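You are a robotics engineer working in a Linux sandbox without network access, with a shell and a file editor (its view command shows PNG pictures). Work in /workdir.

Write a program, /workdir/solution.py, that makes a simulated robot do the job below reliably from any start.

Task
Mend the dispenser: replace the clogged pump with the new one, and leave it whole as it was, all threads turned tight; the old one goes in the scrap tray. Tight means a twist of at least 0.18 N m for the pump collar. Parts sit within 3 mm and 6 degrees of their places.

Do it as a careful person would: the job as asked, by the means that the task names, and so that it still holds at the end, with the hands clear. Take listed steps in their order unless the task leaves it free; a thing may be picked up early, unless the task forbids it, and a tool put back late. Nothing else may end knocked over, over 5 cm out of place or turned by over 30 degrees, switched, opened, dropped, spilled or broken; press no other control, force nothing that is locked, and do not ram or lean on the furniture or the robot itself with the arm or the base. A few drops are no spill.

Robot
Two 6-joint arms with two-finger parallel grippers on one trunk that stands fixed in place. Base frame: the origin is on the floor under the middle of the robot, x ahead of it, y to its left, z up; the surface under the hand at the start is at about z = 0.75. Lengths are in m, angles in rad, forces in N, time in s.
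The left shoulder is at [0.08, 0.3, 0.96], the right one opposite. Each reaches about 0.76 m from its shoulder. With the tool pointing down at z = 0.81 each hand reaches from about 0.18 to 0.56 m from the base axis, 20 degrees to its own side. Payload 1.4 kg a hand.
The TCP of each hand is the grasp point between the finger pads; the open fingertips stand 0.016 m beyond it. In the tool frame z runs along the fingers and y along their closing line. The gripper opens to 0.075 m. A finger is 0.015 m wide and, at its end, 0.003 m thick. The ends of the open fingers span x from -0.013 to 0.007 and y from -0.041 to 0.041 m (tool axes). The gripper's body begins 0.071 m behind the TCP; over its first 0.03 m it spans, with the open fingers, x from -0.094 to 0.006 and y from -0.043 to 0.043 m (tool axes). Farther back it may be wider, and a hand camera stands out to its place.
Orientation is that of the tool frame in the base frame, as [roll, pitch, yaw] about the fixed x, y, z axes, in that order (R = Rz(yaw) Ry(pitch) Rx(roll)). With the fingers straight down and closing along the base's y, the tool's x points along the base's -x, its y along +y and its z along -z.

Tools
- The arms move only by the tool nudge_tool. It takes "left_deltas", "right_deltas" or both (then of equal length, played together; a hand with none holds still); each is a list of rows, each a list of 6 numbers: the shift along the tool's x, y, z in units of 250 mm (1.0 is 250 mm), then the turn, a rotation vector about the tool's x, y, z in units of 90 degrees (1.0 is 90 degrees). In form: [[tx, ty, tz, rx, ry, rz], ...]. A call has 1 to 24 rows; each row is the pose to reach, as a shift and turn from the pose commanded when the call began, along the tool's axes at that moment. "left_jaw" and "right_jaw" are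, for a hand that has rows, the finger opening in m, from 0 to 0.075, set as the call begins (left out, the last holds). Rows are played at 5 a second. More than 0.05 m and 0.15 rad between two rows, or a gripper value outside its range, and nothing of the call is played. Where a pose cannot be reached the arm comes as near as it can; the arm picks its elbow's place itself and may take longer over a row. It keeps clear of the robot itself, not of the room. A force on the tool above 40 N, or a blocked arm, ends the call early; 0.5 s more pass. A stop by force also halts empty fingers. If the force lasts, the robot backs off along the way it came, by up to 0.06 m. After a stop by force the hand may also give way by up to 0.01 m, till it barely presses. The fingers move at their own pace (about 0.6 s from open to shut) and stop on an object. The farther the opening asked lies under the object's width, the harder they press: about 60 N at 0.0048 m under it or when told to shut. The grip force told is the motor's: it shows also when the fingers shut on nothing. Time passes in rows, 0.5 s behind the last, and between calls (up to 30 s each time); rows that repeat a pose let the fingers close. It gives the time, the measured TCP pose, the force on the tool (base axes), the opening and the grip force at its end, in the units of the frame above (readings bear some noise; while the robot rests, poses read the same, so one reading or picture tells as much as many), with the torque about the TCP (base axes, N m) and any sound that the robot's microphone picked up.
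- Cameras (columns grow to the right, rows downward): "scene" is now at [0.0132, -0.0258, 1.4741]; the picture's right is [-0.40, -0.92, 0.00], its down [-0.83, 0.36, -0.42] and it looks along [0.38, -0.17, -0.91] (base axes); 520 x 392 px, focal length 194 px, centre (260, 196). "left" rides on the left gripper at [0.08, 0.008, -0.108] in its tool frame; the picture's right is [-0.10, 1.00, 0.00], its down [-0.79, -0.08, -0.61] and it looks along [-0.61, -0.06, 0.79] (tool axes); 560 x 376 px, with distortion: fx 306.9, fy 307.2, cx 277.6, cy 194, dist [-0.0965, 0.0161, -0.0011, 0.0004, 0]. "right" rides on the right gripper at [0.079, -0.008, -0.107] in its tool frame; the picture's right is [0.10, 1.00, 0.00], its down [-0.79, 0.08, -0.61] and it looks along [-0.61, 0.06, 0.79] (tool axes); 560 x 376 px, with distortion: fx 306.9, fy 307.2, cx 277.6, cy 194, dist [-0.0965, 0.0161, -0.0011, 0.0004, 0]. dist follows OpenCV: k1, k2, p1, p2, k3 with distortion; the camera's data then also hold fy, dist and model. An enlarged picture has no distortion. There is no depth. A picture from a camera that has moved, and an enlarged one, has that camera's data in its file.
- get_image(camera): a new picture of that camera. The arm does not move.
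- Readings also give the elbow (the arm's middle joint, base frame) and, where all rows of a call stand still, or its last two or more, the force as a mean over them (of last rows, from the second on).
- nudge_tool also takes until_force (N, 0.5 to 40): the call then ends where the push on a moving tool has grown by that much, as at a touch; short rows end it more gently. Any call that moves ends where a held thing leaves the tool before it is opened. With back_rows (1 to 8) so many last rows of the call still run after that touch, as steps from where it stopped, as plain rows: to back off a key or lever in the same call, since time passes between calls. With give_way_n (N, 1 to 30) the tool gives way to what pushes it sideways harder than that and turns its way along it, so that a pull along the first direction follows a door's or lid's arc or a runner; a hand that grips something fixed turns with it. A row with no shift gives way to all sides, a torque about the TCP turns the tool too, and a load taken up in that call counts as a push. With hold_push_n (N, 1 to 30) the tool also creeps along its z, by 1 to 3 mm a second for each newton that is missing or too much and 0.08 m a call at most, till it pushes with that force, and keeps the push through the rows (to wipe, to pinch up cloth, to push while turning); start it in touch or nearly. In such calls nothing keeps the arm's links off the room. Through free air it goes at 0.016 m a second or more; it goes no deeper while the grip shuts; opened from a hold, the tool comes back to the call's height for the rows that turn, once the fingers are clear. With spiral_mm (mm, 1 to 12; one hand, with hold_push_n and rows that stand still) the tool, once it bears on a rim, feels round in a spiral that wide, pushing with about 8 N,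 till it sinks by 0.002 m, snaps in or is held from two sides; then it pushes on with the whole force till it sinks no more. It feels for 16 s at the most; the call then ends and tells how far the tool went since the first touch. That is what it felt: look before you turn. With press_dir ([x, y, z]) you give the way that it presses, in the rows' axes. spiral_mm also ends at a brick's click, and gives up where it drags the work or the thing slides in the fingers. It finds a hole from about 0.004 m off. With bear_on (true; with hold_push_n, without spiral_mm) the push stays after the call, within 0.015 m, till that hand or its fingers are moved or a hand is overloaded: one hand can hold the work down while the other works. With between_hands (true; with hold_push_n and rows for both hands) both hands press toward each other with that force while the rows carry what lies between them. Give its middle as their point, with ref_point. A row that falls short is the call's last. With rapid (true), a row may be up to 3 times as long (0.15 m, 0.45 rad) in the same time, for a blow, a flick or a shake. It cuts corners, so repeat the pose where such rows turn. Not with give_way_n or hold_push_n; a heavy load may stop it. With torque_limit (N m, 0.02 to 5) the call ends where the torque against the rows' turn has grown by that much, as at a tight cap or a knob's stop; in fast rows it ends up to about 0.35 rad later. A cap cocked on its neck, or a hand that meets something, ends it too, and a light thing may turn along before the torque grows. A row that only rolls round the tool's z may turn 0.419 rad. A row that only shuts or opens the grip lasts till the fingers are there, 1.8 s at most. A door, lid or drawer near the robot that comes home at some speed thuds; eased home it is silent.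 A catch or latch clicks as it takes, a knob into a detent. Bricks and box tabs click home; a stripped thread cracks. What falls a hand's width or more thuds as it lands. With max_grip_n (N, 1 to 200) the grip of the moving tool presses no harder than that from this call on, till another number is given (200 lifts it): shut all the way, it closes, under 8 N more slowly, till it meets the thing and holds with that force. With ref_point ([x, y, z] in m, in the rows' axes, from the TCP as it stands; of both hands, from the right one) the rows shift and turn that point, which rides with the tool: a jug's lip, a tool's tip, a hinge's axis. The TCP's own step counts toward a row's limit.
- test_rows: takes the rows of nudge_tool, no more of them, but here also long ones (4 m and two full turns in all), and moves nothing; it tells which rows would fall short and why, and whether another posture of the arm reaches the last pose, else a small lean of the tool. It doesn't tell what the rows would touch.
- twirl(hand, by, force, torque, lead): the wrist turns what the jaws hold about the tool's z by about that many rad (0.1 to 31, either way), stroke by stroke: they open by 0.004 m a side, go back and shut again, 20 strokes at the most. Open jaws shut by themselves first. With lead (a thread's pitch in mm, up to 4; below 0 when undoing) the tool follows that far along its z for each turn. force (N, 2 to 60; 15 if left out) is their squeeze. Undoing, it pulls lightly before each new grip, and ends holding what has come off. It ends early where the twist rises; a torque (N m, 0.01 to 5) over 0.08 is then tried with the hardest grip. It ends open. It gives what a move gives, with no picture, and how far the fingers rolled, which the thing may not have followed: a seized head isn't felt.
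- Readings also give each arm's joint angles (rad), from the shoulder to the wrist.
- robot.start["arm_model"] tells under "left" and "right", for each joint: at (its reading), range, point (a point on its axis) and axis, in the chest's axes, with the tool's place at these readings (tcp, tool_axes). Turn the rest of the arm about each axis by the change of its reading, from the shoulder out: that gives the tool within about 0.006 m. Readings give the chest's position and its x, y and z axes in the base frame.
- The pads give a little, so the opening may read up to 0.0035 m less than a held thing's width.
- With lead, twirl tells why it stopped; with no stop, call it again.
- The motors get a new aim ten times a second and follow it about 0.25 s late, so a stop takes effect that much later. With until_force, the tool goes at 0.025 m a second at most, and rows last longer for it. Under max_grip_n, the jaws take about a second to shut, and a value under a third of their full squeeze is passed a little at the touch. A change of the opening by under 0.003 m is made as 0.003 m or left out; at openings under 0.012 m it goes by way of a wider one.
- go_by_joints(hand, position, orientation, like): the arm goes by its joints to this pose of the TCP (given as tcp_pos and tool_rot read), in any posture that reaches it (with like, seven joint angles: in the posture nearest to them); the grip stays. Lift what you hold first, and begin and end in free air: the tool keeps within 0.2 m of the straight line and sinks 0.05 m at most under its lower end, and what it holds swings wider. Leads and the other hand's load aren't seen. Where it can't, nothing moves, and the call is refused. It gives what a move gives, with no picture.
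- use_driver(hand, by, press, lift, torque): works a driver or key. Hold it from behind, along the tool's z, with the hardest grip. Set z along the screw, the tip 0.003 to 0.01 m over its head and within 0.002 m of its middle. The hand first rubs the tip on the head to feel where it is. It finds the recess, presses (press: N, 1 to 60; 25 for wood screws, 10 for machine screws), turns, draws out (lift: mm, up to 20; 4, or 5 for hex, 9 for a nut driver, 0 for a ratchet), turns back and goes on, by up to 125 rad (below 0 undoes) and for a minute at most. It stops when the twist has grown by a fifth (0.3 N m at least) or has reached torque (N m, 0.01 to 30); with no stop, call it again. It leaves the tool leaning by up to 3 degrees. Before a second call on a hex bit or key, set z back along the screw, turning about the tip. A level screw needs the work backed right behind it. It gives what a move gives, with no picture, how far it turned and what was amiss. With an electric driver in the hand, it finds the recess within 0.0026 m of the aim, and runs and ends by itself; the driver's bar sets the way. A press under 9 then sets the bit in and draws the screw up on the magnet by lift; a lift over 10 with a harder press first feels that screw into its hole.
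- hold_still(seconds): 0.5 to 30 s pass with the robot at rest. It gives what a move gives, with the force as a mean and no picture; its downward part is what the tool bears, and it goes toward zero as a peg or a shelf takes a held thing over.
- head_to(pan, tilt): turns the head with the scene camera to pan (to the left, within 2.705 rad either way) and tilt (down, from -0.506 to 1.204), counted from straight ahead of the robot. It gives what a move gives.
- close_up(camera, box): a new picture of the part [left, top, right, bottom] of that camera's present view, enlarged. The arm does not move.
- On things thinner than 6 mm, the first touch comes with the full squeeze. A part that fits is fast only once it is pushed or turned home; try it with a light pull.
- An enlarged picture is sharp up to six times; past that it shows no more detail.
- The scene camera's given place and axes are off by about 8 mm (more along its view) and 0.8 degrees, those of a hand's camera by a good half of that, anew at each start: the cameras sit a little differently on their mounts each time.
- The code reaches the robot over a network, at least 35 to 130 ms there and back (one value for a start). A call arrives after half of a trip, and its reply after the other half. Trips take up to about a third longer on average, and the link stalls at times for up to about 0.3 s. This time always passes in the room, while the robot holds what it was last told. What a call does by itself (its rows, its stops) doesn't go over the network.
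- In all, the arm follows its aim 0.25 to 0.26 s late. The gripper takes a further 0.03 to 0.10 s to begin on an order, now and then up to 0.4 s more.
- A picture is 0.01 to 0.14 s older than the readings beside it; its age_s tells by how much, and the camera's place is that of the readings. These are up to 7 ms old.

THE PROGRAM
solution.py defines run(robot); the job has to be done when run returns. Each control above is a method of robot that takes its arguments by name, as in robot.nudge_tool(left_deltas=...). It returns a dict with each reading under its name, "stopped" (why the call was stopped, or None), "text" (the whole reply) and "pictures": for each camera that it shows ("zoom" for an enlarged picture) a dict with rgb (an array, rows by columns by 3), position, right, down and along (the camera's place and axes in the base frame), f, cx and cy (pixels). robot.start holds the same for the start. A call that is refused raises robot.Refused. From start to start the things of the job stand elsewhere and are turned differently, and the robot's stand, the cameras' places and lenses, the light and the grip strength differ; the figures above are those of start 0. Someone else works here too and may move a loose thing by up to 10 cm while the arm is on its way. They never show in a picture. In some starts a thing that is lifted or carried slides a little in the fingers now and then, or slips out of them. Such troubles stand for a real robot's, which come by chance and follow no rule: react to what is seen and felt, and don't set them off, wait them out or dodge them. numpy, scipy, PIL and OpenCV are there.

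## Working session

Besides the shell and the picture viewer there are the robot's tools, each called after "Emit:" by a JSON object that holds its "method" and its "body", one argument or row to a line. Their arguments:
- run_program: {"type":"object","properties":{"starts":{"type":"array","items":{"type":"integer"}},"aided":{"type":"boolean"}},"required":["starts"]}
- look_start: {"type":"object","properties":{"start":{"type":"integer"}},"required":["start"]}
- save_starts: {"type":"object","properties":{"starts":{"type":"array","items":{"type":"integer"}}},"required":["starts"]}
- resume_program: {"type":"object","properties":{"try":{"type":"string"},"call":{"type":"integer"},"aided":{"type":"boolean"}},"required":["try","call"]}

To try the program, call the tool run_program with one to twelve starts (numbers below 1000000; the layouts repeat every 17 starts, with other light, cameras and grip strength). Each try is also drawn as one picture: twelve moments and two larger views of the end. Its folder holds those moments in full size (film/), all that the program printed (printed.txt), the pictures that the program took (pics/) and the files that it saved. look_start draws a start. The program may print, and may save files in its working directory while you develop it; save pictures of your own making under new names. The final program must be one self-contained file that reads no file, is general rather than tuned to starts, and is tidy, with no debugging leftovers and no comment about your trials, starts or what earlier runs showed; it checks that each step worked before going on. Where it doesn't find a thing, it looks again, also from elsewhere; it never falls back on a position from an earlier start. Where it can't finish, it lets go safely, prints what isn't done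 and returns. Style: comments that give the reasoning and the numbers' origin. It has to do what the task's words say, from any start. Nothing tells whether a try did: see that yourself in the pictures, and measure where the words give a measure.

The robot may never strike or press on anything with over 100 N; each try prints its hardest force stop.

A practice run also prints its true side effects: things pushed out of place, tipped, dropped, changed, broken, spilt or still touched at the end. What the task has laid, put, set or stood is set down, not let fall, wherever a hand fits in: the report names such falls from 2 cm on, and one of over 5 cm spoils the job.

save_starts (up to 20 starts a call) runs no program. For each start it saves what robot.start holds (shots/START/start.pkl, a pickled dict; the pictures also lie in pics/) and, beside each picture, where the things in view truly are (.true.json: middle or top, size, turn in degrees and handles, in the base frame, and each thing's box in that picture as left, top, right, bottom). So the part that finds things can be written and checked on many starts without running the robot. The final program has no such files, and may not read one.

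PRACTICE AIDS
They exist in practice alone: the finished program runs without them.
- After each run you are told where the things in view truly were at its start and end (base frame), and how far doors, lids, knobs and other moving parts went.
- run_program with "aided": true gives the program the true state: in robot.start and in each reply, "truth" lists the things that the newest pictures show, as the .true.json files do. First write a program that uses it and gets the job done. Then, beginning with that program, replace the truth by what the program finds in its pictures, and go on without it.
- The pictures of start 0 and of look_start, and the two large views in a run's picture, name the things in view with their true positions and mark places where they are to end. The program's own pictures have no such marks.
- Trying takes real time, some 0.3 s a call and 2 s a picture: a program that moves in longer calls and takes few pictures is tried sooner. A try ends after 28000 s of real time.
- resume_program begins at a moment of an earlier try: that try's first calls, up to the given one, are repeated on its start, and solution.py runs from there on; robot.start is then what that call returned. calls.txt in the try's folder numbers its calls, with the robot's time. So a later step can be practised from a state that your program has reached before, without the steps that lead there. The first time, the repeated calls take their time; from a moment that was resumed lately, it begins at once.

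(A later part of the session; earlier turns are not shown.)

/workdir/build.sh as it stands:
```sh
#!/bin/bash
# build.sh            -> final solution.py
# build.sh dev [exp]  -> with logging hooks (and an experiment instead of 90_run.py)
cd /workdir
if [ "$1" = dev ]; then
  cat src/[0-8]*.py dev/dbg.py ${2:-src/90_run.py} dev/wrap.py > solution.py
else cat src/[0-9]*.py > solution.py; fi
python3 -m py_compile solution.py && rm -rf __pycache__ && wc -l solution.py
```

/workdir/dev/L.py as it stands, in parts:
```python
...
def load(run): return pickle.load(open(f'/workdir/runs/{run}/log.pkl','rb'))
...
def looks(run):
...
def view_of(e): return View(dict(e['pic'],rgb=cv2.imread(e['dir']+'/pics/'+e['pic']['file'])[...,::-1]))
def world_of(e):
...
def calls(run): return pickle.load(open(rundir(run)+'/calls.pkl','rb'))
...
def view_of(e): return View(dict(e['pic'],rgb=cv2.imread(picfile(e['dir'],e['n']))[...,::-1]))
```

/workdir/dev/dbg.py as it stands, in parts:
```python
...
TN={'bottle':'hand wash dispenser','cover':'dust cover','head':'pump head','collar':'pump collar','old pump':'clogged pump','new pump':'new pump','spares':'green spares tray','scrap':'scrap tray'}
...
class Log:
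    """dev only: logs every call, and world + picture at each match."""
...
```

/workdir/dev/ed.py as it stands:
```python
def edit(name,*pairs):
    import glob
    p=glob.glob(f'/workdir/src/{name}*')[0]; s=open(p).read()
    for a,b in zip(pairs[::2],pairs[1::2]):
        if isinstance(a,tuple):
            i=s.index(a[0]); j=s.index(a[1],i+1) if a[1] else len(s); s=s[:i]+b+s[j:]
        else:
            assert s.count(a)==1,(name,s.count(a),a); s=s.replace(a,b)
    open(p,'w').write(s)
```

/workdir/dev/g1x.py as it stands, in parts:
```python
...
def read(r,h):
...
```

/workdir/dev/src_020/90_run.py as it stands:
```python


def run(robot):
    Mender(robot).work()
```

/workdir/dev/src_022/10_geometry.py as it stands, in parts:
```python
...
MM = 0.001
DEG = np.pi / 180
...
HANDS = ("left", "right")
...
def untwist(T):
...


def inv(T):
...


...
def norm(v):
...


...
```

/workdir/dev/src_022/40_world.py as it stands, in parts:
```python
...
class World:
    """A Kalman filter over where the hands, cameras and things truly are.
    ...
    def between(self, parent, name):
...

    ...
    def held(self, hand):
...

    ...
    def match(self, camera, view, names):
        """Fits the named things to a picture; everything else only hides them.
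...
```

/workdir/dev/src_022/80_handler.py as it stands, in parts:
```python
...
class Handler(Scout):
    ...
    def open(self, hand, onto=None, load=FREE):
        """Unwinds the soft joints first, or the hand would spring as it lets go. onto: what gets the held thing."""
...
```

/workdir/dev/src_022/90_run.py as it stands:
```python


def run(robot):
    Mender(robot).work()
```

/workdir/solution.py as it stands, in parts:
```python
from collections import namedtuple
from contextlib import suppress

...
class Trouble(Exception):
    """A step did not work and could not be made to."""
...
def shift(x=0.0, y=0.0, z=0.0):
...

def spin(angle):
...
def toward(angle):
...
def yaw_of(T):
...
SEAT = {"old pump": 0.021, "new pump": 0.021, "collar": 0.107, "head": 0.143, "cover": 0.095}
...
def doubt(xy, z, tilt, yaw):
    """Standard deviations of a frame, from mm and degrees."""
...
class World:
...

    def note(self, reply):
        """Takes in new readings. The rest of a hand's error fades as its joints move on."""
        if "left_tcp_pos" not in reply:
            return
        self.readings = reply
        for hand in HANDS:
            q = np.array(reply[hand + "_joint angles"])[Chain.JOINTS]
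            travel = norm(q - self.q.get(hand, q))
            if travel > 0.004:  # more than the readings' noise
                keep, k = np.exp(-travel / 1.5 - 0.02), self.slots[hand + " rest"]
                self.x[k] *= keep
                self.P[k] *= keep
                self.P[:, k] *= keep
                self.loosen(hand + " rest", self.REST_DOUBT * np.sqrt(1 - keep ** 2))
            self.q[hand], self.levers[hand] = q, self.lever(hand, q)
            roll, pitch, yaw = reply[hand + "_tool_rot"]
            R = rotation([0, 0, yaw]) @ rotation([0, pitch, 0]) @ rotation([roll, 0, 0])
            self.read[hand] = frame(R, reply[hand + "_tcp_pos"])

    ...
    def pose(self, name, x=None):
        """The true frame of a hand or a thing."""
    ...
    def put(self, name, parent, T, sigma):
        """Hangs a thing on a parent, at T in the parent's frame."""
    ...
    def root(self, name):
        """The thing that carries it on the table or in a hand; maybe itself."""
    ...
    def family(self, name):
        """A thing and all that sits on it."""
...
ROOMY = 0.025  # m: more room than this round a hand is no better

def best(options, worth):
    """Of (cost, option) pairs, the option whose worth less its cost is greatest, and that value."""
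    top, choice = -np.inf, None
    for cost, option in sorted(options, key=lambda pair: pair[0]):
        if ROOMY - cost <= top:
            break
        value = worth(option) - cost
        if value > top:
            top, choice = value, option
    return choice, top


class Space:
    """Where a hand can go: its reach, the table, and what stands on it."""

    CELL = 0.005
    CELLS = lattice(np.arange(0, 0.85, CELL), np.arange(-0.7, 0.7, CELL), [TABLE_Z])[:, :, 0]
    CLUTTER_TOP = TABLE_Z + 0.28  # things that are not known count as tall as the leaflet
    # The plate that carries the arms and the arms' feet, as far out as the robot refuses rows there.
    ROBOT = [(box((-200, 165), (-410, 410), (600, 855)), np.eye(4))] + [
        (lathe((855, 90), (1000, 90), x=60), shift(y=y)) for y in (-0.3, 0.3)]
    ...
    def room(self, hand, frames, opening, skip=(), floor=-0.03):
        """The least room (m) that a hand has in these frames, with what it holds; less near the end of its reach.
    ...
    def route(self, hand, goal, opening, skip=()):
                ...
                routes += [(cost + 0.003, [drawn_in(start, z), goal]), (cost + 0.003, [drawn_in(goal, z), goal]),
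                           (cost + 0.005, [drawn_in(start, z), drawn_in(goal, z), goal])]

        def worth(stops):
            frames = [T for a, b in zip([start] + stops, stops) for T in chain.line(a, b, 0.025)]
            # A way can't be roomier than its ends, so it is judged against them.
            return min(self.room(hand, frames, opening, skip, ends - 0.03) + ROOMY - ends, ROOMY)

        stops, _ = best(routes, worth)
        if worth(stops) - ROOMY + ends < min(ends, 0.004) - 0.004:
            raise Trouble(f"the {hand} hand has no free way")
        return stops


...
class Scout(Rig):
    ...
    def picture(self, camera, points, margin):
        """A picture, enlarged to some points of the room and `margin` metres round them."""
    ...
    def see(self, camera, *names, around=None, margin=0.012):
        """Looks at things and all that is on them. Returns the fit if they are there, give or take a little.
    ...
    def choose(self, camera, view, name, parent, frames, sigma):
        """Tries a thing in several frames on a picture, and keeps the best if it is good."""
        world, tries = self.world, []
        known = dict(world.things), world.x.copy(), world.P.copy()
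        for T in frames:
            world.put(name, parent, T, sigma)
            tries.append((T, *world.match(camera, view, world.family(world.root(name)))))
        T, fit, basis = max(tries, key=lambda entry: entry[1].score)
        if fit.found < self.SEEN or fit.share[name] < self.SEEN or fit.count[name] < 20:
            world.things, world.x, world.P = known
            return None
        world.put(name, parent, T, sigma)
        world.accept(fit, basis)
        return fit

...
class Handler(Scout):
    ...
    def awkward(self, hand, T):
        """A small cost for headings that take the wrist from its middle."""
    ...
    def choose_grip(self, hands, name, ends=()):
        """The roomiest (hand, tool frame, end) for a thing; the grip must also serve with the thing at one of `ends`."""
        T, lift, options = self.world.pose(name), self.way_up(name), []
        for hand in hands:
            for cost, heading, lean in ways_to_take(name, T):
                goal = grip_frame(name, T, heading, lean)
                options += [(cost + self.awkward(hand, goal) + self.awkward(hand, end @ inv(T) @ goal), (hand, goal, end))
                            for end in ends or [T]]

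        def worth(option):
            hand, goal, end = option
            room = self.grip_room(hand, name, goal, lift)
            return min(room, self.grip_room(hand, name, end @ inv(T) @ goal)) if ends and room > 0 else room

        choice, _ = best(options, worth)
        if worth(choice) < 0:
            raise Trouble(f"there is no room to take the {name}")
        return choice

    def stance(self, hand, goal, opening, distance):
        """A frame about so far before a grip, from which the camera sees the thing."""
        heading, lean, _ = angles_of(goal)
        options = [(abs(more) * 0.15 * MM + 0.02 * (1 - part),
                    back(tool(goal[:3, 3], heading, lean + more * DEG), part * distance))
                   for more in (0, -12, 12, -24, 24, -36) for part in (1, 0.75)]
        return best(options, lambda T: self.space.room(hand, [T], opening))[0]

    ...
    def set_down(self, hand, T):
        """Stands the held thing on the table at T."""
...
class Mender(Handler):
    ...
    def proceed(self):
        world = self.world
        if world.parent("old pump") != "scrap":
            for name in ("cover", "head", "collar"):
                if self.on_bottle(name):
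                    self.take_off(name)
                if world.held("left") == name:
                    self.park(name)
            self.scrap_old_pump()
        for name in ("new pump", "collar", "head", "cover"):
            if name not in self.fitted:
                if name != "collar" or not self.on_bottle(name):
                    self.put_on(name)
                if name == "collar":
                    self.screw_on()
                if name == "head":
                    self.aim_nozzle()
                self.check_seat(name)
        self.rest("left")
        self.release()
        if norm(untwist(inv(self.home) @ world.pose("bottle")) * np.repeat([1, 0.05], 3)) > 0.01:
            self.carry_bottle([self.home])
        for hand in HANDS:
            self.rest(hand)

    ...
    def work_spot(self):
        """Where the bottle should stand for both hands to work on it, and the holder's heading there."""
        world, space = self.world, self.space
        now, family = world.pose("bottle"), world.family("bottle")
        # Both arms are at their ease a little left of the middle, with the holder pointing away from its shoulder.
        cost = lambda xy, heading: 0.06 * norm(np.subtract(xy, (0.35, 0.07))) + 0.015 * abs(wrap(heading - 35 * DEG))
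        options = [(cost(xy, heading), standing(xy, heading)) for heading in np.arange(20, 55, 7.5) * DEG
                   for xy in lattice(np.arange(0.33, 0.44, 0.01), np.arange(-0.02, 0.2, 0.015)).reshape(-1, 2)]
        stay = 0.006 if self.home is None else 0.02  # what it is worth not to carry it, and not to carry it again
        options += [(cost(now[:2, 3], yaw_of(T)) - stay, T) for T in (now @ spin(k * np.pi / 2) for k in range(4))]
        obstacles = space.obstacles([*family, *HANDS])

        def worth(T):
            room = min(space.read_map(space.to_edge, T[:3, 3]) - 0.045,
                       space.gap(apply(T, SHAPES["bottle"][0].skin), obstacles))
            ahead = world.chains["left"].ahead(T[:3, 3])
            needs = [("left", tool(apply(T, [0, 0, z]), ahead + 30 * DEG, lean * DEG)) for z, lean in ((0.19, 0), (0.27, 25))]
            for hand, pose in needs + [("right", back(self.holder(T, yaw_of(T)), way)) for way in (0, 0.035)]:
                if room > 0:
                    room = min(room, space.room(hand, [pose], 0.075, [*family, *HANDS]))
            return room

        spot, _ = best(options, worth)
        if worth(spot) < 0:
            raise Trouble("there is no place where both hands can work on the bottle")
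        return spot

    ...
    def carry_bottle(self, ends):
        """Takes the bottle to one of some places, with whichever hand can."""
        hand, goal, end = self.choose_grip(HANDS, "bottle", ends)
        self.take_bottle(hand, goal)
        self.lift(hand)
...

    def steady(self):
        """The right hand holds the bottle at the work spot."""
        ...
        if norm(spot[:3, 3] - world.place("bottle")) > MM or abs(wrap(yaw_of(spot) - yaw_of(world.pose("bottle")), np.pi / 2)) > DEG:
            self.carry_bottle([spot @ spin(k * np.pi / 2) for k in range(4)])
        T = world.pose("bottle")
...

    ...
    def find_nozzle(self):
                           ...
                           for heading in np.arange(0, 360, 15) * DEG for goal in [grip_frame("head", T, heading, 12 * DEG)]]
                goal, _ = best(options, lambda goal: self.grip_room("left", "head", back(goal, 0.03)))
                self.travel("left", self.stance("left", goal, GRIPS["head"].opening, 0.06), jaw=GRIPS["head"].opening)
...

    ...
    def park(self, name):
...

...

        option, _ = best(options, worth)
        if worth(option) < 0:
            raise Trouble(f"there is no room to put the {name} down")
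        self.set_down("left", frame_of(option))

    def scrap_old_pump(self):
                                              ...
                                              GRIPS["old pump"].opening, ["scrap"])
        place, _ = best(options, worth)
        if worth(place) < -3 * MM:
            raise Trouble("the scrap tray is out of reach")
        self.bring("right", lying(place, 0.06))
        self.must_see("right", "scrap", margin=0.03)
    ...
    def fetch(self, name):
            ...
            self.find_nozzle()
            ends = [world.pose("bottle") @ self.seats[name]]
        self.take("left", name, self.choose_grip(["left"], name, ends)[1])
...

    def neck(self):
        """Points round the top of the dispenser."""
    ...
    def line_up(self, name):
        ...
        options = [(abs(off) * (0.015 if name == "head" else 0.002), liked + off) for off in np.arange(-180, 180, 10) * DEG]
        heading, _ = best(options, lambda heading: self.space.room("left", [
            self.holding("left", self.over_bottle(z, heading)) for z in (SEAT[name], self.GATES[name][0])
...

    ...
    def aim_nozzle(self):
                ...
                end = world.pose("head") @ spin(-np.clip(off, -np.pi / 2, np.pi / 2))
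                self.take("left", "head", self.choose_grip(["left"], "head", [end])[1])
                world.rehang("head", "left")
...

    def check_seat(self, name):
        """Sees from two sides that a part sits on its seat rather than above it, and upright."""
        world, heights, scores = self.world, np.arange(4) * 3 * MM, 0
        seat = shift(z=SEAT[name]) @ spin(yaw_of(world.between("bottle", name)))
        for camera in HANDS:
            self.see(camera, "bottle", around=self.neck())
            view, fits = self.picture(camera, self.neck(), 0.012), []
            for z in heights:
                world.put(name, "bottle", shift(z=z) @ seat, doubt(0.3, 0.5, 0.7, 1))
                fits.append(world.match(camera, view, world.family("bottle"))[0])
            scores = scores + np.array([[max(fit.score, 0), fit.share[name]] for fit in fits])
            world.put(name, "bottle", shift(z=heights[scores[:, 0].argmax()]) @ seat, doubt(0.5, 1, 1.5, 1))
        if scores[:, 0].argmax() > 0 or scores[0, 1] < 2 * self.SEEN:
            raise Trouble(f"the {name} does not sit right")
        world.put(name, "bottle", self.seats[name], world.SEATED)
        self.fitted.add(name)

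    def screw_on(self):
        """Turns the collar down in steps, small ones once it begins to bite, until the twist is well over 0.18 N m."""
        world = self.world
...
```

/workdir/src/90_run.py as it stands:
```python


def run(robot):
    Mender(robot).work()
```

View /workdir/m.png

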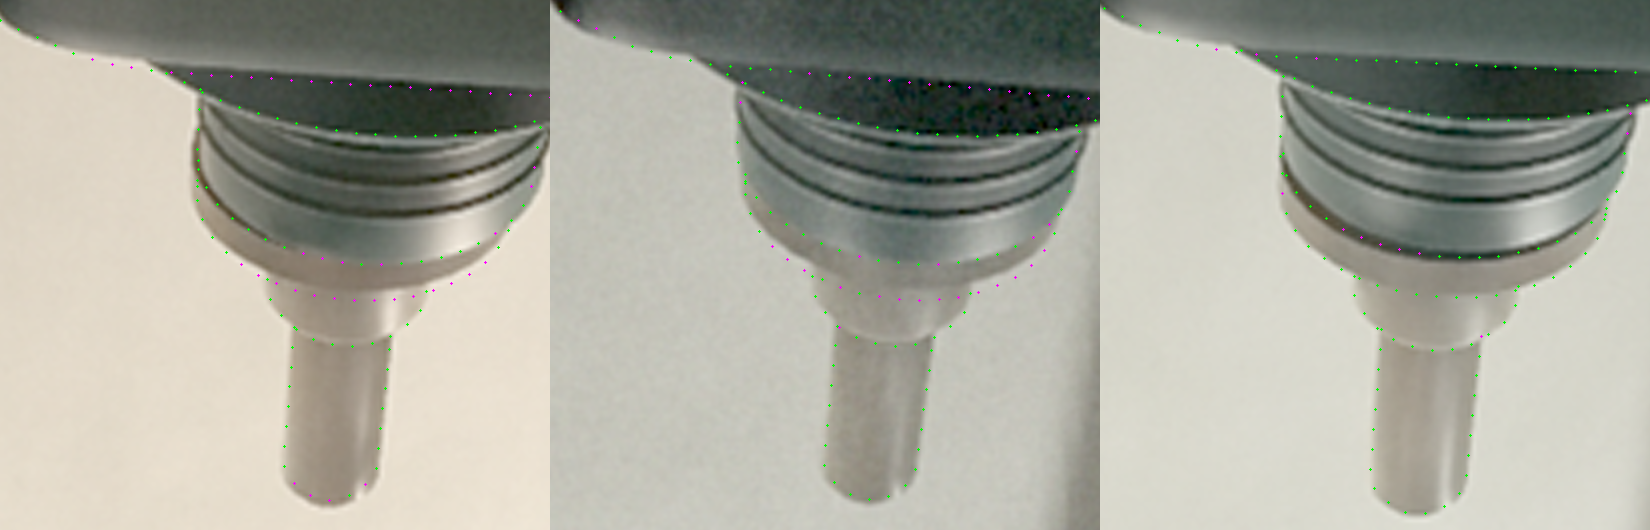

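```bash
cd /workdir/dev && cat sf.py | head -60; grep SEATED ../runs/02[12]*/log.txt | sed 's/.*runs.//' | sort -k3,3 | cut -c1-110 | awk 'NR%2==0' | head -30
```

```text
from L import *
from scipy.optimize import least_squares
def polydist(P,pts):
    """signed distance of pts to closed convex polygon P"""
    c=P.astype(np.float32).reshape(-1,1,2)
    return np.array([-cv2.pointPolygonTest(c,(float(a),float(b)),True) for a,b in pts])
def shapefit(items,make,p0,sig,reaches=(5,4,3,2,2),prior=doubt(3,3,2,2),draw=True):
    """items: (view, T camera<-thing, screens). make(p)->solids"""
    keys=list(sig); p=dict(p0); X=[np.zeros(6) for _ in items]
    for reach in reaches:
        data=[]; S=make(p)
        for (v,T,scr),x in zip(items,X):
            fr={'a':T@twist(x)}; m=Marks(v,{'a':S},fr,scr,gap=3); e,s=m.edges(fr,reach)
            idx=np.array([[k for k,q in enumerate(S) if q is so][0] for so in m.solid]); ok=s>.2
            loop=np.full(len(idx),-1)
            for i in np.where(m.crease)[0]:
                so=m.solid[i]; loop[i]=np.argmin([norm(so.points[l]-m.points[i]).min() for l in so.loops])
            data.append((e[ok],s[ok],idx[ok],loop[ok]))
        def res(u):
            q=dict(p0); q.update({k:p0[k]+sig[k]*u[i] for i,k in enumerate(keys)}); S=make(q); out=[u]
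            for j,((v,T,scr),(e,s,idx,loop)) in enumerate(zip(items,data)):
                Tx=T@twist(prior*u[len(keys)+6*j:][:6])
                for k,l in sorted(set(zip(idx,loop))):
                    px=v.pixels(apply(Tx,S[k].points)); P=cv2.convexHull(px.astype(np.float32))[:,0] if l<0 else px[S[k].loops[l]]
                    w=(idx==k)&(loop==l); d=polydist(P,e[w]); c=max(reach/3,.7)
                    out.append(s[w]*np.sign(d)*c*np.sqrt(np.log1p((d/c)**2))/1.5)
            return np.concatenate(out)
        u0=np.r_[[(p[k]-p0[k])/sig[k] for k in keys],np.concatenate([x/prior for x in X])]
        def jac(u):
            r=res(u); return np.stack([(res(u+.02*e)-r)/.02 for e in np.eye(len(u))],-1)
        r=least_squares(res,u0,jac,max_nfev=5); u=r.x
        p.update({k:p0[k]+sig[k]*u[i] for i,k in enumerate(keys)}); X=[prior*u[len(keys)+6*j:][:6] for j in range(len(items))]
    C=np.linalg.inv(r.jac.T@r.jac)
    print(' '.join('%s=%.2f(%.2f)'%(k,p[k],sig[k]*C[i,i]**.5) for i,k in enumerate(keys)))
    ims=[]
    for (v,T,scr),x in zip(items,X):
        fr={'a':T@twist(x)}; m=Marks(v,{'a':make(p)},fr,scr,gap=4); im=v.rgb.copy()
        for a in m.pixels(fr): im[int(round(a[1])),int(round(a[0]))]=(0,255,0)
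        ims.append(im)
    return p,X,ims
def screens_of(w,cam):
    eye=inv(w.camera(cam)); fixed=[]
    for hand in HANDS:
        T=eye@w.pose(hand); fixed+=[(s,T) for s in PALM[:1]]
        fixed+=[(s,F) for side,F in w.finger_frames(hand,T).items() for s in FINGERS[side]]
    return fixed
def item(run,n,name,names=None):
    e=looks(run)[n]; w=world_of(e); v=view_of(e); fit,b=w.match(e['camera'],v,names or e['names']); w.accept(fit,b)
    return v,inv(w.camera(e['camera']))@w.pose(name),screens_of(w,e['camera'])
021_start2/log.txt:SEATED collar [ -0.23   0.09   0.13  -0.17  -0.63 -22.87]
021_start3/log.txt:SEATED collar [ -0.13   0.34   0.04   0.39   0.04 -22.  ]
021_start7/log.txt:SEATED collar [ -0.1   -0.41   0.09   0.1   -0.05 -68.55]
021_start8/log.txt:SEATED collar [ -0.16  -0.03  -0.08   0.35   0.63 -68.53]
022_start34/log.txt:SEATED cover [ -0.    -0.    -0.    -0.    -0.   -33.14]
022_start37/log.txt:SEATED collar [  0.    -0.    -0.     0.    -0.   -81.78]
022_start37/log.txt:SEATED cover [  0.    -0.    -0.     0.    -0.   -37.03]
022_start38/log.txt:SEATED collar [  0.    -0.    -0.    -0.    -0.   -45.02]
022_start38/log.txt:SEATED cover [ 1.07  0.61 -0.72  0.08 -0.17  0.  ]
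022_start39/log.txt:SEATED collar [ -0.    -0.    -0.     0.     0.   -90.89]
022_start39/log.txt:SEATED cover [ 1.09  1.24 -0.98  0.02  0.24 -0.  ]
022_start42/log.txt:SEATED collar [ 0.   -0.   -0.    0.    0.   10.33]
022_start42/log.txt:SEATED head [ 0.   -0.   -0.    0.   -0.   -0.54]
022_start43/log.txt:SEATED collar [  0.    -0.    -0.     0.     0.   -63.21]
022_start34/log.txt:SEATED head [-0.    0.   -0.    0.    0.    0.86]
022_start43/log.txt:SEATED head [-0.    0.   -0.   -0.   -0.    0.23]
022_start37/log.txt:SEATED cover [-0.36 -1.84 -0.97 -0.3   0.22  0.  ]
022_start42/log.txt:SEATED cover [-0.58  0.23 -1.57  0.32 -0.04  0.  ]
021_start7/log.txt:SEATED head [-0.71  0.61  0.45  0.11 -0.11 -1.14]
022_start38/log.txt:SEATED collar [-1.23  0.01 -0.02 -0.34  0.45  0.  ]
021_start0/log.txt:SEATED new pump [-0.91  0.03  0.23 -0.32  0.94 59.7 ]
021_start3/log.txt:SEATED new pump [ -0.22  -0.5    0.41   0.11   0.19 -22.01]
021_start8/log.txt:SEATED new pump [  1.34  -1.46   0.39  -0.64  -0.18 -18.  ]
022_start37/log.txt:SEATED new pump [ 0.    0.   -0.    0.    0.   67.13]
022_start39/log.txt:SEATED new pump [  0.     0.    -0.    -0.    -0.   -47.98]
022_start42/log.txt:SEATED new pump [  0.     0.    -0.    -0.    -0.   -17.14]
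```

```bash
cd /workdir/dev && cat > z4.py <<'E'
from L import *
Log.say=lambda *a:0
import re
for d in sorted(glob.glob('/workdir/runs/022*')):
    log=open(d+'/log.txt').read(); E=[dict(e,dir=d) for e in pickle.load(open(d+'/looks.pkl','rb'))]; C=pickle.load(open(d+'/calls.pkl','rb'))
    for name,n in re.findall(r'>> check_seat ([a-z ]+) @(\d+)',log):
        n=int(n); out=[]
        for k in (n+2,n+4):
            es=[e for e in E if e['n']==k]; v=view_of(es[0]); out.append([round(max(world_of(e).match(e['camera'],v,e['names'])[0].score,0)) for e in es])
        zs=[]; 
        for c in C[n-30:n]:
            for t in c[2].get('truth') or []:
                if t['name']==TN[name] and (not zs or zs[-1]!=t['foot_top_z'][0]): zs.append(t['foot_top_z'][0])
        print(d[-7:],name,out,zs[-4:])
E
python3 z4.py
```

```text
start34 new pump [[105, 104, 88, 60], [53, 25, 18, 18]] [0.782, 0.779, 0.775, 0.771]
start34 collar [[90, 61, 48, 36], [46, 34, 32, 29]] [0.858, 0.857]
start34 head [[138, 86, 77, 74], [52, 41, 44, 39]] [0.906, 0.9, 0.895, 0.893]
start34 cover [[114, 107, 101, 100], [60, 58, 59, 58]] [0.852, 0.848, 0.846, 0.845]
start35 new pump [[92, 96, 58, 41], [21, 45, 34, 19]] [0.781, 0.779, 0.774, 0.771]
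start35 new pump [[89, 94, 61, 43], [14, 40, 29, 13]] [0.782, 0.777, 0.774, 0.771]
start35 new pump [[91, 96, 60, 40], [18, 46, 29, 16]] [0.782, 0.778, 0.774, 0.771]
start35 new pump [[90, 96, 58, 39], [13, 41, 33, 16]] [0.78, 0.776, 0.772, 0.771]
start37 new pump [[94, 104, 69, 49], [53, 32, 24, 24]] [0.779, 0.775, 0.772, 0.771]
start37 collar [[77, 46, 42, 33], [33, 26, 25, 25]] [0.858, 0.857]
start37 head [[125, 80, 62, 56], [32, 33, 32, 28]] [0.903, 0.899, 0.895, 0.893]
start37 cover [[89, 84, 76, 74], [42, 41, 42, 41]] [0.855, 0.849, 0.846, 0.845]
start38 new pump [[91, 96, 75, 44], [58, 33, 28, 22]] [0.78, 0.777, 0.774, 0.771]
start38 collar [[91, 57, 51, 38], [46, 31, 29, 24]] [0.858, 0.857]
start38 head [[116, 65, 63, 56], [42, 40, 38, 38]] [0.907, 0.903, 0.898, 0.893]
start38 cover [[99, 89, 83, 84], [50, 49, 48, 49]] [0.852, 0.848, 0.846, 0.845]
start39 new pump [[99, 101, 64, 46], [61, 52, 35, 27]] [0.783, 0.778, 0.775, 0.771]
start39 collar [[75, 45, 44, 31], [46, 29, 26, 26]] [0.858, 0.857]
start39 head [[125, 86, 79, 63], [48, 43, 42, 38]] [0.901, 0.898, 0.894, 0.893]
start39 cover [[125, 100, 95, 96], [52, 51, 52, 52]] [0.851, 0.848, 0.846, 0.845]
start41 new pump [[77, 83, 49, 31], [22, 41, 25, 13]] [0.783, 0.779, 0.776, 0.771]
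start41 new pump [[87, 91, 78, 42], [20, 44, 29, 13]] [0.783, 0.78, 0.775, 0.771]
start41 new pump [[86, 87, 55, 35], [17, 45, 33, 17]] [0.78, 0.776, 0.772, 0.771]
start41 new pump [[79, 89, 52, 37], [24, 43, 29, 18]] [0.781, 0.778, 0.775, 0.771]
start42 new pump [[90, 95, 62, 47], [53, 27, 21, 20]] [0.783, 0.778, 0.775, 0.771]
start42 collar [[86, 55, 46, 38], [45, 31, 27, 27]] [0.858, 0.857]
start42 head [[108, 71, 73, 68], [49, 43, 40, 41]] [0.903, 0.899, 0.895, 0.893]
start42 cover [[98, 85, 86, 81], [53, 52, 52, 51]] [0.85, 0.848, 0.846, 0.845]
start43 new pump [[96, 98, 56, 36], [43, 27, 27, 19]] [0.782, 0.778, 0.775, 0.771]
start43 collar [[84, 54, 47, 38], [46, 33, 31, 27]] [0.858, 0.857]
start43 head [[115, 70, 59, 59], [40, 39, 40, 38]] [0.895, 0.893, 0.892, 0.893]
start43 cover [[81, 49, 47, 43], [32, 30, 31, 30]] [0.851, 0.849, 0.846, 0.845]
```

```bash
cd /workdir/dev && cat > jump.py <<'E'
# jump.py RUN : moves of things that no hand is near (truth)
import sys,pickle,glob,numpy as np
for d in sorted(sum([glob.glob(f'/workdir/runs/{a}*') for a in sys.argv[1:]],[])):
    C=pickle.load(open(d+'/calls.pkl','rb')); last={}
    hands=lambda r:[np.array(r[h+'_tcp_pos']) for h in('left','right')] if 'left_tcp_pos' in r else []
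    for i,(name,kw,r) in enumerate(C):
        if name not in('get_image','close_up') and not r.get('truth'): continue
        for t in r.get('truth') or []:
            c=np.array(t.get('centre',[0,0,0])); k=t['name']
            if k in last and np.linalg.norm(c-last[k][1])>.004:
                j=last[k][0]; near=min([np.linalg.norm(p-q) for x in C[max(j-3,0):i+1] for p in hands(x[2]) for q in (c,last[k][1])]+[9])
                if near>.09: print(d.split('/')[-1],k,'calls',j+1,i+1,last[k][1],'->',c,'tilt',t.get('tilt'),'near %.2f'%near)
            last[k]=i,c
E
python3 jump.py 020 021 022 | head -40; ls ../runs/022_start34; python3 - <<'E'
import pickle
C=pickle.load(open('/workdir/runs/022_start34/calls.pkl','rb'))
for c in C[:8]: print(c[0],[t['name'] for t in c[2].get('truth') or []])
E
```

```text
021_start4 hand wash dispenser calls 85 86 [-0.21  -0.656  0.06 ] -> [-1.193 -1.053  0.029] tilt 90 near 1.07
021_start4 pump head calls 85 86 [-0.688 -0.78   0.055] -> [-1.063 -0.712  0.011] tilt 0 near 1.38
021_start4 pump collar calls 85 86 [-0.172 -0.699  0.065] -> [-1.188 -1.11   0.029] tilt 90 near 1.06
021_start4 dust cover calls 85 86 [-0.692 -0.817  0.073] -> [-1.153 -0.343  0.027] tilt 90 near 1.38
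021_start4 clogged pump calls 85 86 [-0.191 -0.678  0.062] -> [-1.191 -1.082  0.028] tilt 90 near 1.07
021_start4 dust cover calls 86 87 [-1.153 -0.343  0.027] -> [-1.25  -0.124  0.027] tilt 90 near 1.71
021_start4 dust cover calls 87 88 [-1.25  -0.124  0.027] -> [-1.359  0.123  0.027] tilt 90 near 1.81
021_start4 dust cover calls 88 89 [-1.359  0.123  0.027] -> [-1.461  0.353  0.027] tilt 90 near 1.93
021_start4 dust cover calls 89 90 [-1.461  0.353  0.027] -> [-1.467  0.367  0.027] tilt 90 near 1.99
021_start4 dust cover calls 90 91 [-1.467  0.367  0.027] -> [-1.491  0.421  0.027] tilt 90 near 2.00
021_start4 dust cover calls 91 92 [-1.491  0.421  0.027] -> [-1.544  0.549  0.027] tilt 90 near 2.02
calls.pkl
calls.txt
film
film.png
log.txt
looks.pkl
pics
printed.txt
solution.py
states.pkl
nudge_tool ['hand wash dispenser', 'new pump', 'pump head', 'pump collar', 'dust cover', 'disp scrap', 'scrap tray', 'green spares tray', 'crumpled wet wipe', 'pack of wet wipes', 'plastic basket', 'folded wet wipe', 'leaflet']
nudge_tool ['hand wash dispenser', 'new pump', 'pump head', 'pump collar', 'dust cover', 'disp scrap', 'green spares tray', 'scrap tray', 'crumpled wet wipe', 'pack of wet wipes', 'plastic basket', 'folded wet wipe', 'leaflet']
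nudge_tool ['hand wash dispenser', 'new pump', 'pump head', 'pump collar', 'dust cover', 'disp scrap', 'scrap tray', 'crumpled wet wipe', 'pack of wet wipes', 'green spares tray', 'plastic basket', 'folded wet wipe', 'leaflet']
nudge_tool ['hand wash dispenser', 'new pump', 'pump head', 'pump collar', 'dust cover', 'disp scrap', 'scrap tray', 'green spares tray', 'crumpled wet wipe']
head_to ['hand wash dispenser', 'new pump', 'pump head', 'pump collar', 'dust cover', 'disp scrap', 'scrap tray', 'green spares tray', 'crumpled wet wipe']
get_image ['hand wash dispenser', 'new pump', 'pump head', 'pump collar', 'dust cover', 'disp scrap', 'scrap tray', 'green spares tray', 'crumpled wet wipe']
close_up ['hand wash dispenser', 'new pump', 'pump head', 'pump collar', 'dust cover', 'disp scrap', 'scrap tray', 'green spares tray', 'crumpled wet wipe']
close_up ['hand wash dispenser', 'new pump', 'pump head', 'pump collar', 'dust cover', 'disp scrap', 'scrap tray', 'green spares tray', 'crumpled wet wipe']
```

```bash
cd /workdir/dev && cat > slide.py <<'E'
# slide.py RUN.. : steps of a held thing in the tool frame (truth)
import sys,pickle,glob,numpy as np
from scipy.spatial.transform import Rotation as Ro
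for d in sorted(sum([glob.glob(f'/workdir/runs/{a}*') for a in sys.argv[1:]],[])):
    C=pickle.load(open(d+'/calls.pkl','rb')); last={}
    for i,(name,kw,r) in enumerate(C):
        if name!='nudge_tool': continue
        for h in('left','right'):
            if r[h+'_grip_force']<8: last={k:v for k,v in last.items() if k[0]!=h}; continue
            R=Ro.from_euler('xyz',r[h+'_tool_rot']).as_matrix(); p=np.array(r[h+'_tcp_pos']); w=r[h+'_width']
            want='hand wash dispenser' if w>.055 else 'dust cover' if w>.045 else 'pump collar' if w>.03 else 'pump head' if w>.015 else 'pump'
            for t in r.get('truth') or []:
                if t['name'].endswith(want) and np.linalg.norm(t['centre']-p)<.1:
                    c=R.T@(t['centre']-p); k=(h,t['name'])
                    if k in last and np.linalg.norm(c-last[k][1])>.0045: print(d.split('/')[-1],h,t['name'],last[k][0]+1,i+1,((c-last[k][1])*1e3).round(1),'moved %.0f'%(1e3*np.linalg.norm(p-last[k][2])),'tilt',t['tilt'],'z',t['foot_top_z'][0])
                    last[k]=i,c,p
E
python3 slide.py 021 022 | head -70
```

```text
021_start0 right clogged pump 240 242 [  6.  -11.2   3.4] moved 412 tilt 83 z 0.794
021_start2 right hand wash dispenser 25 27 [ 3.  -4.8 -4.9] moved 89 tilt 1 z 0.761
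021_start2 left dust cover 69 71 [-0.4 -5.6 -0.8] moved 267 tilt 1 z 0.767
021_start2 left pump collar 128 129 [-7.1 -2.  -0.5] moved 6 tilt 0 z 0.858
021_start2 left pump collar 138 139 [-8.4 -3.8  1. ] moved 4 tilt 1 z 0.859
021_start2 left pump collar 147 148 [-6.4 -3.8  0.4] moved 3 tilt 0 z 0.86
021_start2 left pump collar 158 159 [-8.4 -3.8  0.7] moved 5 tilt 1 z 0.861
021_start2 left pump collar 167 168 [-7.6 -3.3  0.2] moved 3 tilt 0 z 0.863
021_start2 left pump collar 177 178 [-7.4 -3.1  1.5] moved 4 tilt 0 z 0.864
021_start2 left pump collar 187 188 [-7.8 -3.5 -0.1] moved 3 tilt 0 z 0.865
021_start2 left pump collar 197 198 [-7.3 -4.   0.2] moved 4 tilt 1 z 0.866
021_start2 left pump collar 201 203 [ 5.   0.7 -1.5] moved 230 tilt 0 z 0.766
021_start2 right clogged pump 235 237 [-22.9  16.9   2.5] moved 468 tilt 81 z 0.801
021_start2 right clogged pump 237 240 [ 4.2 -1.2 -1.4] moved 56 tilt 82 z 0.761
021_start2 right clogged pump 250 251 [ 0.7  0.1 -7.9] moved 4 tilt 91 z 0.749
021_start2 right hand wash dispenser 270 271 [-4.9 -1.8  0.5] moved 4 tilt 0 z 0.75
021_start2 right hand wash dispenser 634 636 [-2.8  5.1  4.9] moved 82 tilt 1 z 0.771
021_start3 right hand wash dispenser 27 29 [1.5 2.9 3.2] moved 279 tilt 1 z 0.765
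021_start3 left pump collar 152 153 [-2.2 -4.1  2.3] moved 4 tilt 0 z 0.861
021_start3 left pump collar 162 163 [-0.5 -3.4  2.9] moved 6 tilt 1 z 0.862
021_start3 right clogged pump 234 236 [  5.4 -10.   -1.5] moved 518 tilt 83 z 0.8
021_start5 right clogged pump 263 265 [-11.5   3.3   3.2] moved 400 tilt 83 z 0.799
021_start7 right hand wash dispenser 24 26 [  5.  -11.8  10.5] moved 47 tilt 1 z 0.766
021_start7 left dust cover 63 65 [ 0.3 -5.4 -0.8] moved 304 tilt 0 z 0.768
021_start7 left pump collar 179 180 [-7.1 -2.7 -0.9] moved 2 tilt 0 z 0.858
021_start7 left pump collar 191 192 [-7.7 -3.7 -0.2] moved 3 tilt 0 z 0.859
021_start7 left pump collar 201 202 [-7.9 -4.5 -0.5] moved 4 tilt 0 z 0.86
021_start7 left pump collar 211 212 [-8.  -3.8  0.1] moved 3 tilt 0 z 0.861
021_start7 left pump collar 222 223 [-7.3 -3.8  0.1] moved 4 tilt 0 z 0.862
021_start7 left pump collar 231 232 [-8.3 -3.2 -0.2] moved 3 tilt 0 z 0.863
021_start7 left pump collar 241 242 [-8.6 -4.2  0.1] moved 3 tilt 0 z 0.864
021_start7 left pump collar 250 251 [-7.  -3.7  0.1] moved 3 tilt 0 z 0.865
021_start7 left pump collar 259 260 [-7.5 -3.5 -0.3] moved 2 tilt 1 z 0.866
021_start7 left pump collar 263 265 [ 5.5  1.1 -1.2] moved 203 tilt 1 z 0.767
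021_start7 right clogged pump 295 297 [-7.6  5.9 14.5] moved 300 tilt 81 z 0.791
021_start7 left dust cover 644 646 [ 1.7  4.7 -0.3] moved 295 tilt 1 z 0.932
021_start7 right hand wash dispenser 699 701 [-4.9 12.5 -9.4] moved 55 tilt 1 z 0.771
021_start8 right hand wash dispenser 31 33 [ 4.3  1.6 -1.5] moved 142 tilt 1 z 0.765
021_start8 left pump collar 191 192 [-4.1 -2.7  0. ] moved 2 tilt 0 z 0.864
021_start8 left pump collar 210 211 [-3.  -3.5  0.2] moved 2 tilt 1 z 0.866
021_start8 right clogged pump 243 245 [-5.9  4.4  2.3] moved 505 tilt 48 z 0.945
021_start8 right hand wash dispenser 583 585 [-6.6  8.8 -6.2] moved 20 tilt 1 z 0.77
022_start34 right clogged pump 247 249 [  7.2 -10.5   2.8] moved 406 tilt 82 z 0.794
022_start34 left hand wash dispenser 660 662 [ 5.3 -1.5 -1.4] moved 190 tilt 1 z 0.769
022_start35 right hand wash dispenser 23 25 [ 1.4 -3.8  2.3] moved 126 tilt 1 z 0.766
022_start35 left dust cover 72 74 [-3.  17.9 -1. ] moved 295 tilt 1 z 0.765
022_start35 left pump head 102 104 [-2.9  8.3 -0.2] moved 199 tilt 1 z 0.769
022_start35 left pump collar 129 130 [16.6  9.4 -8. ] moved 7 tilt 1 z 0.858
022_start35 left pump collar 138 139 [15.2  8.8 -6.8] moved 6 tilt 1 z 0.859
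022_start35 left pump collar 147 148 [15.   9.6 -6.3] moved 6 tilt 1 z 0.86
022_start35 left pump collar 156 157 [15.7  9.  -6.6] moved 7 tilt 1 z 0.862
022_start35 left pump collar 167 168 [15.7 10.7 -6.4] moved 6 tilt 1 z 0.863
022_start35 left pump collar 177 178 [16.   9.4 -7.3] moved 6 tilt 1 z 0.864
022_start35 left pump collar 186 187 [15.7  9.5 -7.3] moved 7 tilt 1 z 0.865
022_start35 left pump collar 195 196 [15.9  8.6 -7.5] moved 6 tilt 1 z 0.866
022_start35 left pump collar 205 206 [14.5  8.1 -7.9] moved 7 tilt 2 z 0.866
022_start35 left pump collar 209 211 [-7.8 -6.6  6.7] moved 169 tilt 1 z 0.767
022_start35 right clogged pump 241 243 [-14.4   5.2   1.6] moved 481 tilt 66 z 0.804
022_start35 left new pump 291 293 [ -4.4 -12.3   0.8] moved 218 tilt 1 z 0.887
022_start37 right hand wash dispenser 24 26 [2.3 4.4 3.1] moved 282 tilt 1 z 0.761
022_start37 left pump collar 209 210 [-2.2 -3.4  2.1] moved 5 tilt 2 z 0.866
022_start37 right clogged pump 243 245 [ 4.1 -9.7 -1.7] moved 520 tilt 82 z 0.794
022_start37 right hand wash dispenser 631 633 [-3.1 -3.5 -3.2] moved 285 tilt 0 z 0.766
022_start38 right hand wash dispenser 21 23 [ 4.9 -2.6  2.5] moved 146 tilt 1 z 0.756
022_start38 left dust cover 74 76 [  0.8 -10.9  -2.5] moved 316 tilt 2 z 0.77
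022_start38 left pump head 104 106 [ 5.7 -2.7 -3.6] moved 205 tilt 1 z 0.769
022_start38 left pump collar 130 131 [-13.7  -6.7   1.8] moved 5 tilt 0 z 0.858
022_start38 left pump collar 140 141 [-14.9  -8.6   3. ] moved 5 tilt 1 z 0.859
022_start38 left pump collar 149 150 [-11.9  -8.4   2.4] moved 4 tilt 0 z 0.86
022_start38 left pump collar 158 159 [-14.8  -9.    2.3] moved 6 tilt 0 z 0.861
```

```bash
cd /workdir/dev && cat > slide.py <<'E'
# slide.py RUN.. : steps of a held thing in the tool frame (as estimated)
from L import *
for d in sorted(sum([glob.glob(f'/workdir/runs/{a}*') for a in sys.argv[1:]],[])):
    last={}
    for e in pickle.load(open(d+'/looks.pkl','rb')):
        w=World.__new__(World); w.__dict__.update(e['state'])
        for h in HANDS:
            k=w.held(h)
            if not k: last.pop(h,None); continue
            T=inv(w.between(h,k))
            if h in last and last[h][0]==k:
                x=untwist(inv(last[h][2])@T); 
                if k!='head' and k!='bottle': x[3:]=last[h][2][:3,:3].T@np.cross(last[h][2][:3,:3]@last[h][2][2,:3],last[h][2][:3,:3]@T[2,:3])
                if norm(x[:3])>3*MM or norm(x[3:])>3*DEG: print(d.split('/')[-1],h,k,last[h][1],e['n'],(x[:3]*1e3).round(1),(x[3:]/DEG).round(1))
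            last[h]=k,e['n'],T
E
python3 slide.py 021 022 | head -70
```

```text
022_start37 left collar 351 354 [-3.6  0.1 -0. ] [ 0. -0.  0.]
022_start38 left new pump 290 291 [ 2.4  0.  -2.2] [ 0.   0.5 -0. ]
022_start38 left new pump 291 295 [-2.3 -0.   2.2] [ 0.  -0.4 -0. ]
```

```bash
cd /workdir && grep -E '^(>>|!!|    =)' runs/022_start34/log.txt | tail -14 | cut -c1-200; grep -E '^(>>|!!|    =)' runs/022_start34/log.txt | head -8 | cut -c1-200; cat dev/d2.py
```

```text
>> line_up cover @591 t773
>> check_seat cover @625 t809
    = cover est [370.5, 83.9, 845.0] yaw 30 tilt 0.1 TRUE(#629) [0.366, 0.08, 0.884] z [0.845, 0.923] yaw -3.0 tilt 0
>> release  @630 t816
>> carry_bottle  @633 t822
>> withdraw  @633 t822
!! TROUBLE there is no room to take the bottle [('carry_bottle', 1489), ('choose_grip', 1247)]
>> survey  @636 t830
    = bottle est [358.1, 86.4, 750.0] yaw 27 tilt 0.0 TRUE(#644) [0.366, 0.08, 0.81] z [0.75, 0.871] yaw 29.0 tilt 0
    = spares est [412.2, 201.0, 750.0] yaw 9 tilt 0.0 TRUE(#644) [0.421, 0.195, 0.793] z [0.75, 0.836] yaw -82.0 tilt 0
    = scrap est [339.0, -349.0, 750.0] yaw 54 tilt 0.0 TRUE(#644) [0.345, -0.354, 0.759] z [0.75, 0.768] yaw -127.0 tilt 0
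>> carry_bottle  @645 t839
>> set_down left @661 t860
    = bottle est [380.3, -125.8, 750.0] yaw -58 tilt 0.0 TRUE(#686) [0.377, -0.127, 0.81] z [0.75, 0.871] yaw -58.0 tilt 0
>> survey  @2 t3
    = bottle est [370.7, -116.9, 750.0] yaw -57 tilt 0.0 TRUE(#10) [0.384, -0.127, 0.81] z [0.75, 0.871] yaw -57.0 tilt 0
    = spares est [407.2, 205.6, 750.0] yaw 8 tilt 0.0 TRUE(#10) [0.422, 0.195, 0.793] z [0.75, 0.836] yaw -82.0 tilt 0
    = scrap est [330.6, -344.0, 750.0] yaw 53 tilt 0.0 TRUE(#10) [0.345, -0.354, 0.759] z [0.75, 0.768] yaw -127.0 tilt 0
>> take_off cover @10 t9
>> steady  @10 t9
>> carry_bottle  @10 t9
>> set_down left @22 t37
from L import *
class Fake:
    def __init__(s,P): s.start=P['start']; s.P=P
class Sc(Mender):
    def picture(s,camera,points,margin):
        P=s.robot.P; c=points.mean(0)
        if norm(points.max(0)-points.min(0))>.6: return View(P['table'])
        k=min(('bottle','spares','scrap'),key=lambda n:norm(np.array(P['T'][TN[n]]['centre'])-c))
        return View(P[k]) if norm(np.array(P['T'][TN[k]]['centre'])-c)<.06 else View(P['table'])
def survey(P):
    P['T']={t['name']:t for t in P['start']['truth']+P['truth']}
    s=Sc(Fake(P)); w=s.world; w.note(P['readings']); v=View(P['table']); w.scene_told=v.told
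    for n in('scrap','spares','bottle'):
        t=time.time(); ok=s.locate(n,v); tr=P['T'][TN[n]]
        if __name__=='__main__': print(n,ok,ok and np.r_[(w.place(n)[:2]-tr['centre'][:2])*1e3,wrap(yaw_of(w.pose(n))-tr['yaw']*DEG,np.pi/2)/DEG].round(0),'%.1fs'%(time.time()-t),end=' | ')
    s.space.chart(v); return s
def mapim(s,extra=[]):
    sp=s.space; im=np.zeros(sp.to_edge.shape+(3,),np.uint8); im[sp.to_edge>0]=(150,110,40); im[sp.to_clutter<0]=(255,0,0)
    im=cv2.resize(im,None,fx=2,fy=2,interpolation=cv2.INTER_NEAREST)
    for solid,T in sp.ROBOT+[p for n in s.world.things for p in s.world.bulk(n)]+extra:
        q=(apply(T,solid.points)[:,1::-1]-[-.7,0])/.0025; cv2.polylines(im,[cv2.convexHull(q.astype(np.int32))],True,(255,255,255),1)
    return np.ascontiguousarray(im[280::-1,500:60:-1])
if __name__=='__main__':
    ims=[]
    for f in sorted(glob.glob('../runs/015*/scan.pkl')):
        s=survey(pickle.load(open(f,'rb'))); print()
        ex=[]
        try:
            t=time.time(); spot=s.work_spot(); ex=[(SHAPES['bottle'][0],spot)]+hand_bulk(s.holder(spot,yaw_of(spot)),.075); print('  spot',spot[:2,3]*1e3,yaw_of(spot)/DEG,'%.1fs'%(time.time()-t))
            t=time.time(); h,g,e=s.choose_grip(HANDS,'bottle',[spot@spin(k*np.pi/2) for k in range(4)]); print('  ',h,np.array(angles_of(g))/DEG,s.grip_room(h,'bottle',g)*1e3,'%.1fs'%(time.time()-t)); ex+=hand_bulk(g,.075)
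        except Trouble as e: print('  ',e)
        ims.append(mapim(s,ex))
    tile(ims,3)
```

```bash
cd /workdir/dev && python3 - <<'E'
from ed import edit
edit('10','from contextlib import suppress','from contextlib import contextmanager, suppress')
edit('40','''    def note(self, reply):''','''    @contextmanager
    def supposing(self):
        """Whatever is put or taken in within this block is forgotten after it."""
        known = dict(self.things), self.x.copy(), self.P.copy()
        try:
            yield
        finally:
            self.things, self.x, self.P = known

    def note(self, reply):''')
edit('70',('        world, tries = self.world, []\n        known = dict','        world.put(name, parent, T, sigma)\n        world.accept'),
'''        world, tries = self.world, []
        with world.supposing():
            for T in frames:
                world.put(name, parent, T, sigma)
                tries.append((T, *world.match(camera, view, world.family(world.root(name)))))
        T, fit, basis = max(tries, key=lambda entry: entry[1].score)
        if fit.found < self.SEEN or fit.share[name] < self.SEEN or fit.count[name] < 20:
            return None
''')
edit('85',('    def check_seat(self, name):','    def screw_on(self):'),
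'''    def check_seat(self, name):
        """Sees from two sides that a part fits the pictures better on its seat than 5 or 10 mm above it."""
        world, scores, share = self.world, np.zeros(3), 0
        seat = shift(z=SEAT[name]) @ spin(yaw_of(world.between("bottle", name)))
        for camera in HANDS:
            self.see(camera, "bottle", around=self.neck())
            view, fits = self.picture(camera, self.neck(), 0.012), []
            with world.supposing():
                for z in (0, 5 * MM, 10 * MM):
                    world.put(name, "bottle", shift(z=z) @ seat, doubt(0.3, 0.5, 0.7, 1))
                    fits.append(world.match(camera, view, world.family("bottle"))[0])
            scores += [max(fit.score, 0) for fit in fits]
            share += fits[0].share[name] / 2
        if scores.argmax() > 0 or share < self.SEEN:
            raise Trouble(f"the {name} does not sit right")
        world.put(name, "bottle", self.seats[name], world.SEATED)
        self.fitted.add(name)

''',
'''            self.carry_bottle([self.home])''','''            self.carry_home()''',
'''            self.carry_bottle([spot @ spin(k * np.pi / 2) for k in range(4)])''','''            self.carry_bottle([(0, spot @ spin(k * np.pi / 2)) for k in range(4)])''',
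'''    def steady(self):''','''    def carry_home(self):
        """Back to where it stood; if the hand has no room there, well within the 5 cm and 30 degrees allowed."""
        offsets = [np.zeros(3)] + [0.02 * toward(angle) for angle in np.arange(0, 360, 60) * DEG]
        self.carry_bottle([(norm(offset) + 0.06 * abs(turn), shift(*offset) @ self.home @ spin(turn))
                           for offset in offsets for turn in (0, -14 * DEG, 14 * DEG)])

    def steady(self):''',
'''            ends = [world.pose("bottle") @ self.seats[name]]''','''            ends = [(0, world.pose("bottle") @ self.seats[name])]''',
'''self.choose_grip(["left"], "head", [end])[1])''','''self.choose_grip(["left"], "head", [(0, end)])[1])''',
'''"""Takes the bottle to one of some places, with whichever hand can."""''','''"""Takes the bottle to one of some (cost, frame) places, with whichever hand can."""''')
edit('80',('''                options += [(cost + self.awkward(hand, goal) + self.awkward(hand, end''','''        def worth(option):'''),
'''                options += [(cost + more + self.awkward(hand, goal) + self.awkward(hand, end @ inv(T) @ goal),
                             (hand, goal, end)) for more, end in ends or [(0, T)]]

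''',
'''        """The roomiest (hand, tool frame, end) for a thing; the grip must also serve with the thing at one of `ends`."""''',
'''        """The roomiest (hand, tool frame, end) for a thing.

        ends: (cost, frame) pairs; the grip must also serve with the thing at one of these."""''',
'''        choice, _ = best(options, worth)
        if worth(choice) < 0:
            raise Trouble(f"there is no room to take the {name}")
        return choice''','''        return best(options, worth, 0, f"there is no room to take the {name}")''')
edit('50',('def best(options, worth):','class Space:'),'''def best(options, room, least=-np.inf, complaint=None):
    """Of (cost, option) pairs, the option whose room less its cost is greatest, if it has the least room needed."""
    top, choice = -np.inf, None
    for cost, option in sorted(options, key=lambda pair: pair[0]):
        if ROOMY - cost <= top:
            break
        has = room(option)
        if has >= least and has - cost > top:
            top, choice = has - cost, option
    if choice is None:
        raise Trouble(complaint)
    return choice


''',('''        stops, _ = best(routes, worth)''',None),'''        return best(routes, worth, ROOMY - ends + min(ends, 0.004) - 0.004, f"the {hand} hand has no free way")
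''')
edit('80',"lambda T: self.space.room(hand, [T], opening))[0]","lambda T: self.space.room(hand, [T], opening))")
edit('85','''        spot, _ = best(options, worth)
        if worth(spot) < 0:
            raise Trouble("there is no place where both hands can work on the bottle")
        return spot''','''        return best(options, worth, 0, "there is no place where both hands can work on the bottle")''',
'goal, _ = best(options, lambda goal','goal = best(options, lambda goal',
'''        option, _ = best(options, worth)
        if worth(option) < 0:
            raise Trouble(f"there is no room to put the {name} down")
        self.set_down("left", frame_of(option))''','''        self.set_down("left", frame_of(best(options, worth, 0, f"there is no room to put the {name} down")))''',
'''        place, _ = best(options, worth)
        if worth(place) < -3 * MM:
            raise Trouble("the scrap tray is out of reach")
''','''        place = best(options, worth, -3 * MM, "the scrap tray is out of reach")
''','heading, _ = best(options, lambda heading','heading = best(options, lambda heading')
E
cd .. && ./build.sh dev && grep -n 'best(' solution.py | cut -c1-150
```

```text
1930 solution.py
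863:def best(options, room, least=-np.inf, complaint=None):
976:        return best(routes, worth, ROOMY - ends + min(ends, 0.004) - 0.004, f"the {hand} hand has no free way")
1256:        return best(options, worth, 0, f"there is no room to take the {name}")
1264:        return best(options, lambda T: self.space.room(hand, [T], opening))
1484:        return best(options, worth, 0, "there is no place where both hands can work on the bottle")
1548:                goal = best(options, lambda goal: self.grip_room("left", "head", back(goal, 0.03)))
1600:        self.set_down("left", frame_of(best(options, worth, 0, f"there is no room to put the {name} down")))
1629:        place = best(options, worth, -3 * MM, "the scrap tray is out of reach")
1709:        heading = best(options, lambda heading: self.space.room("left", [
```

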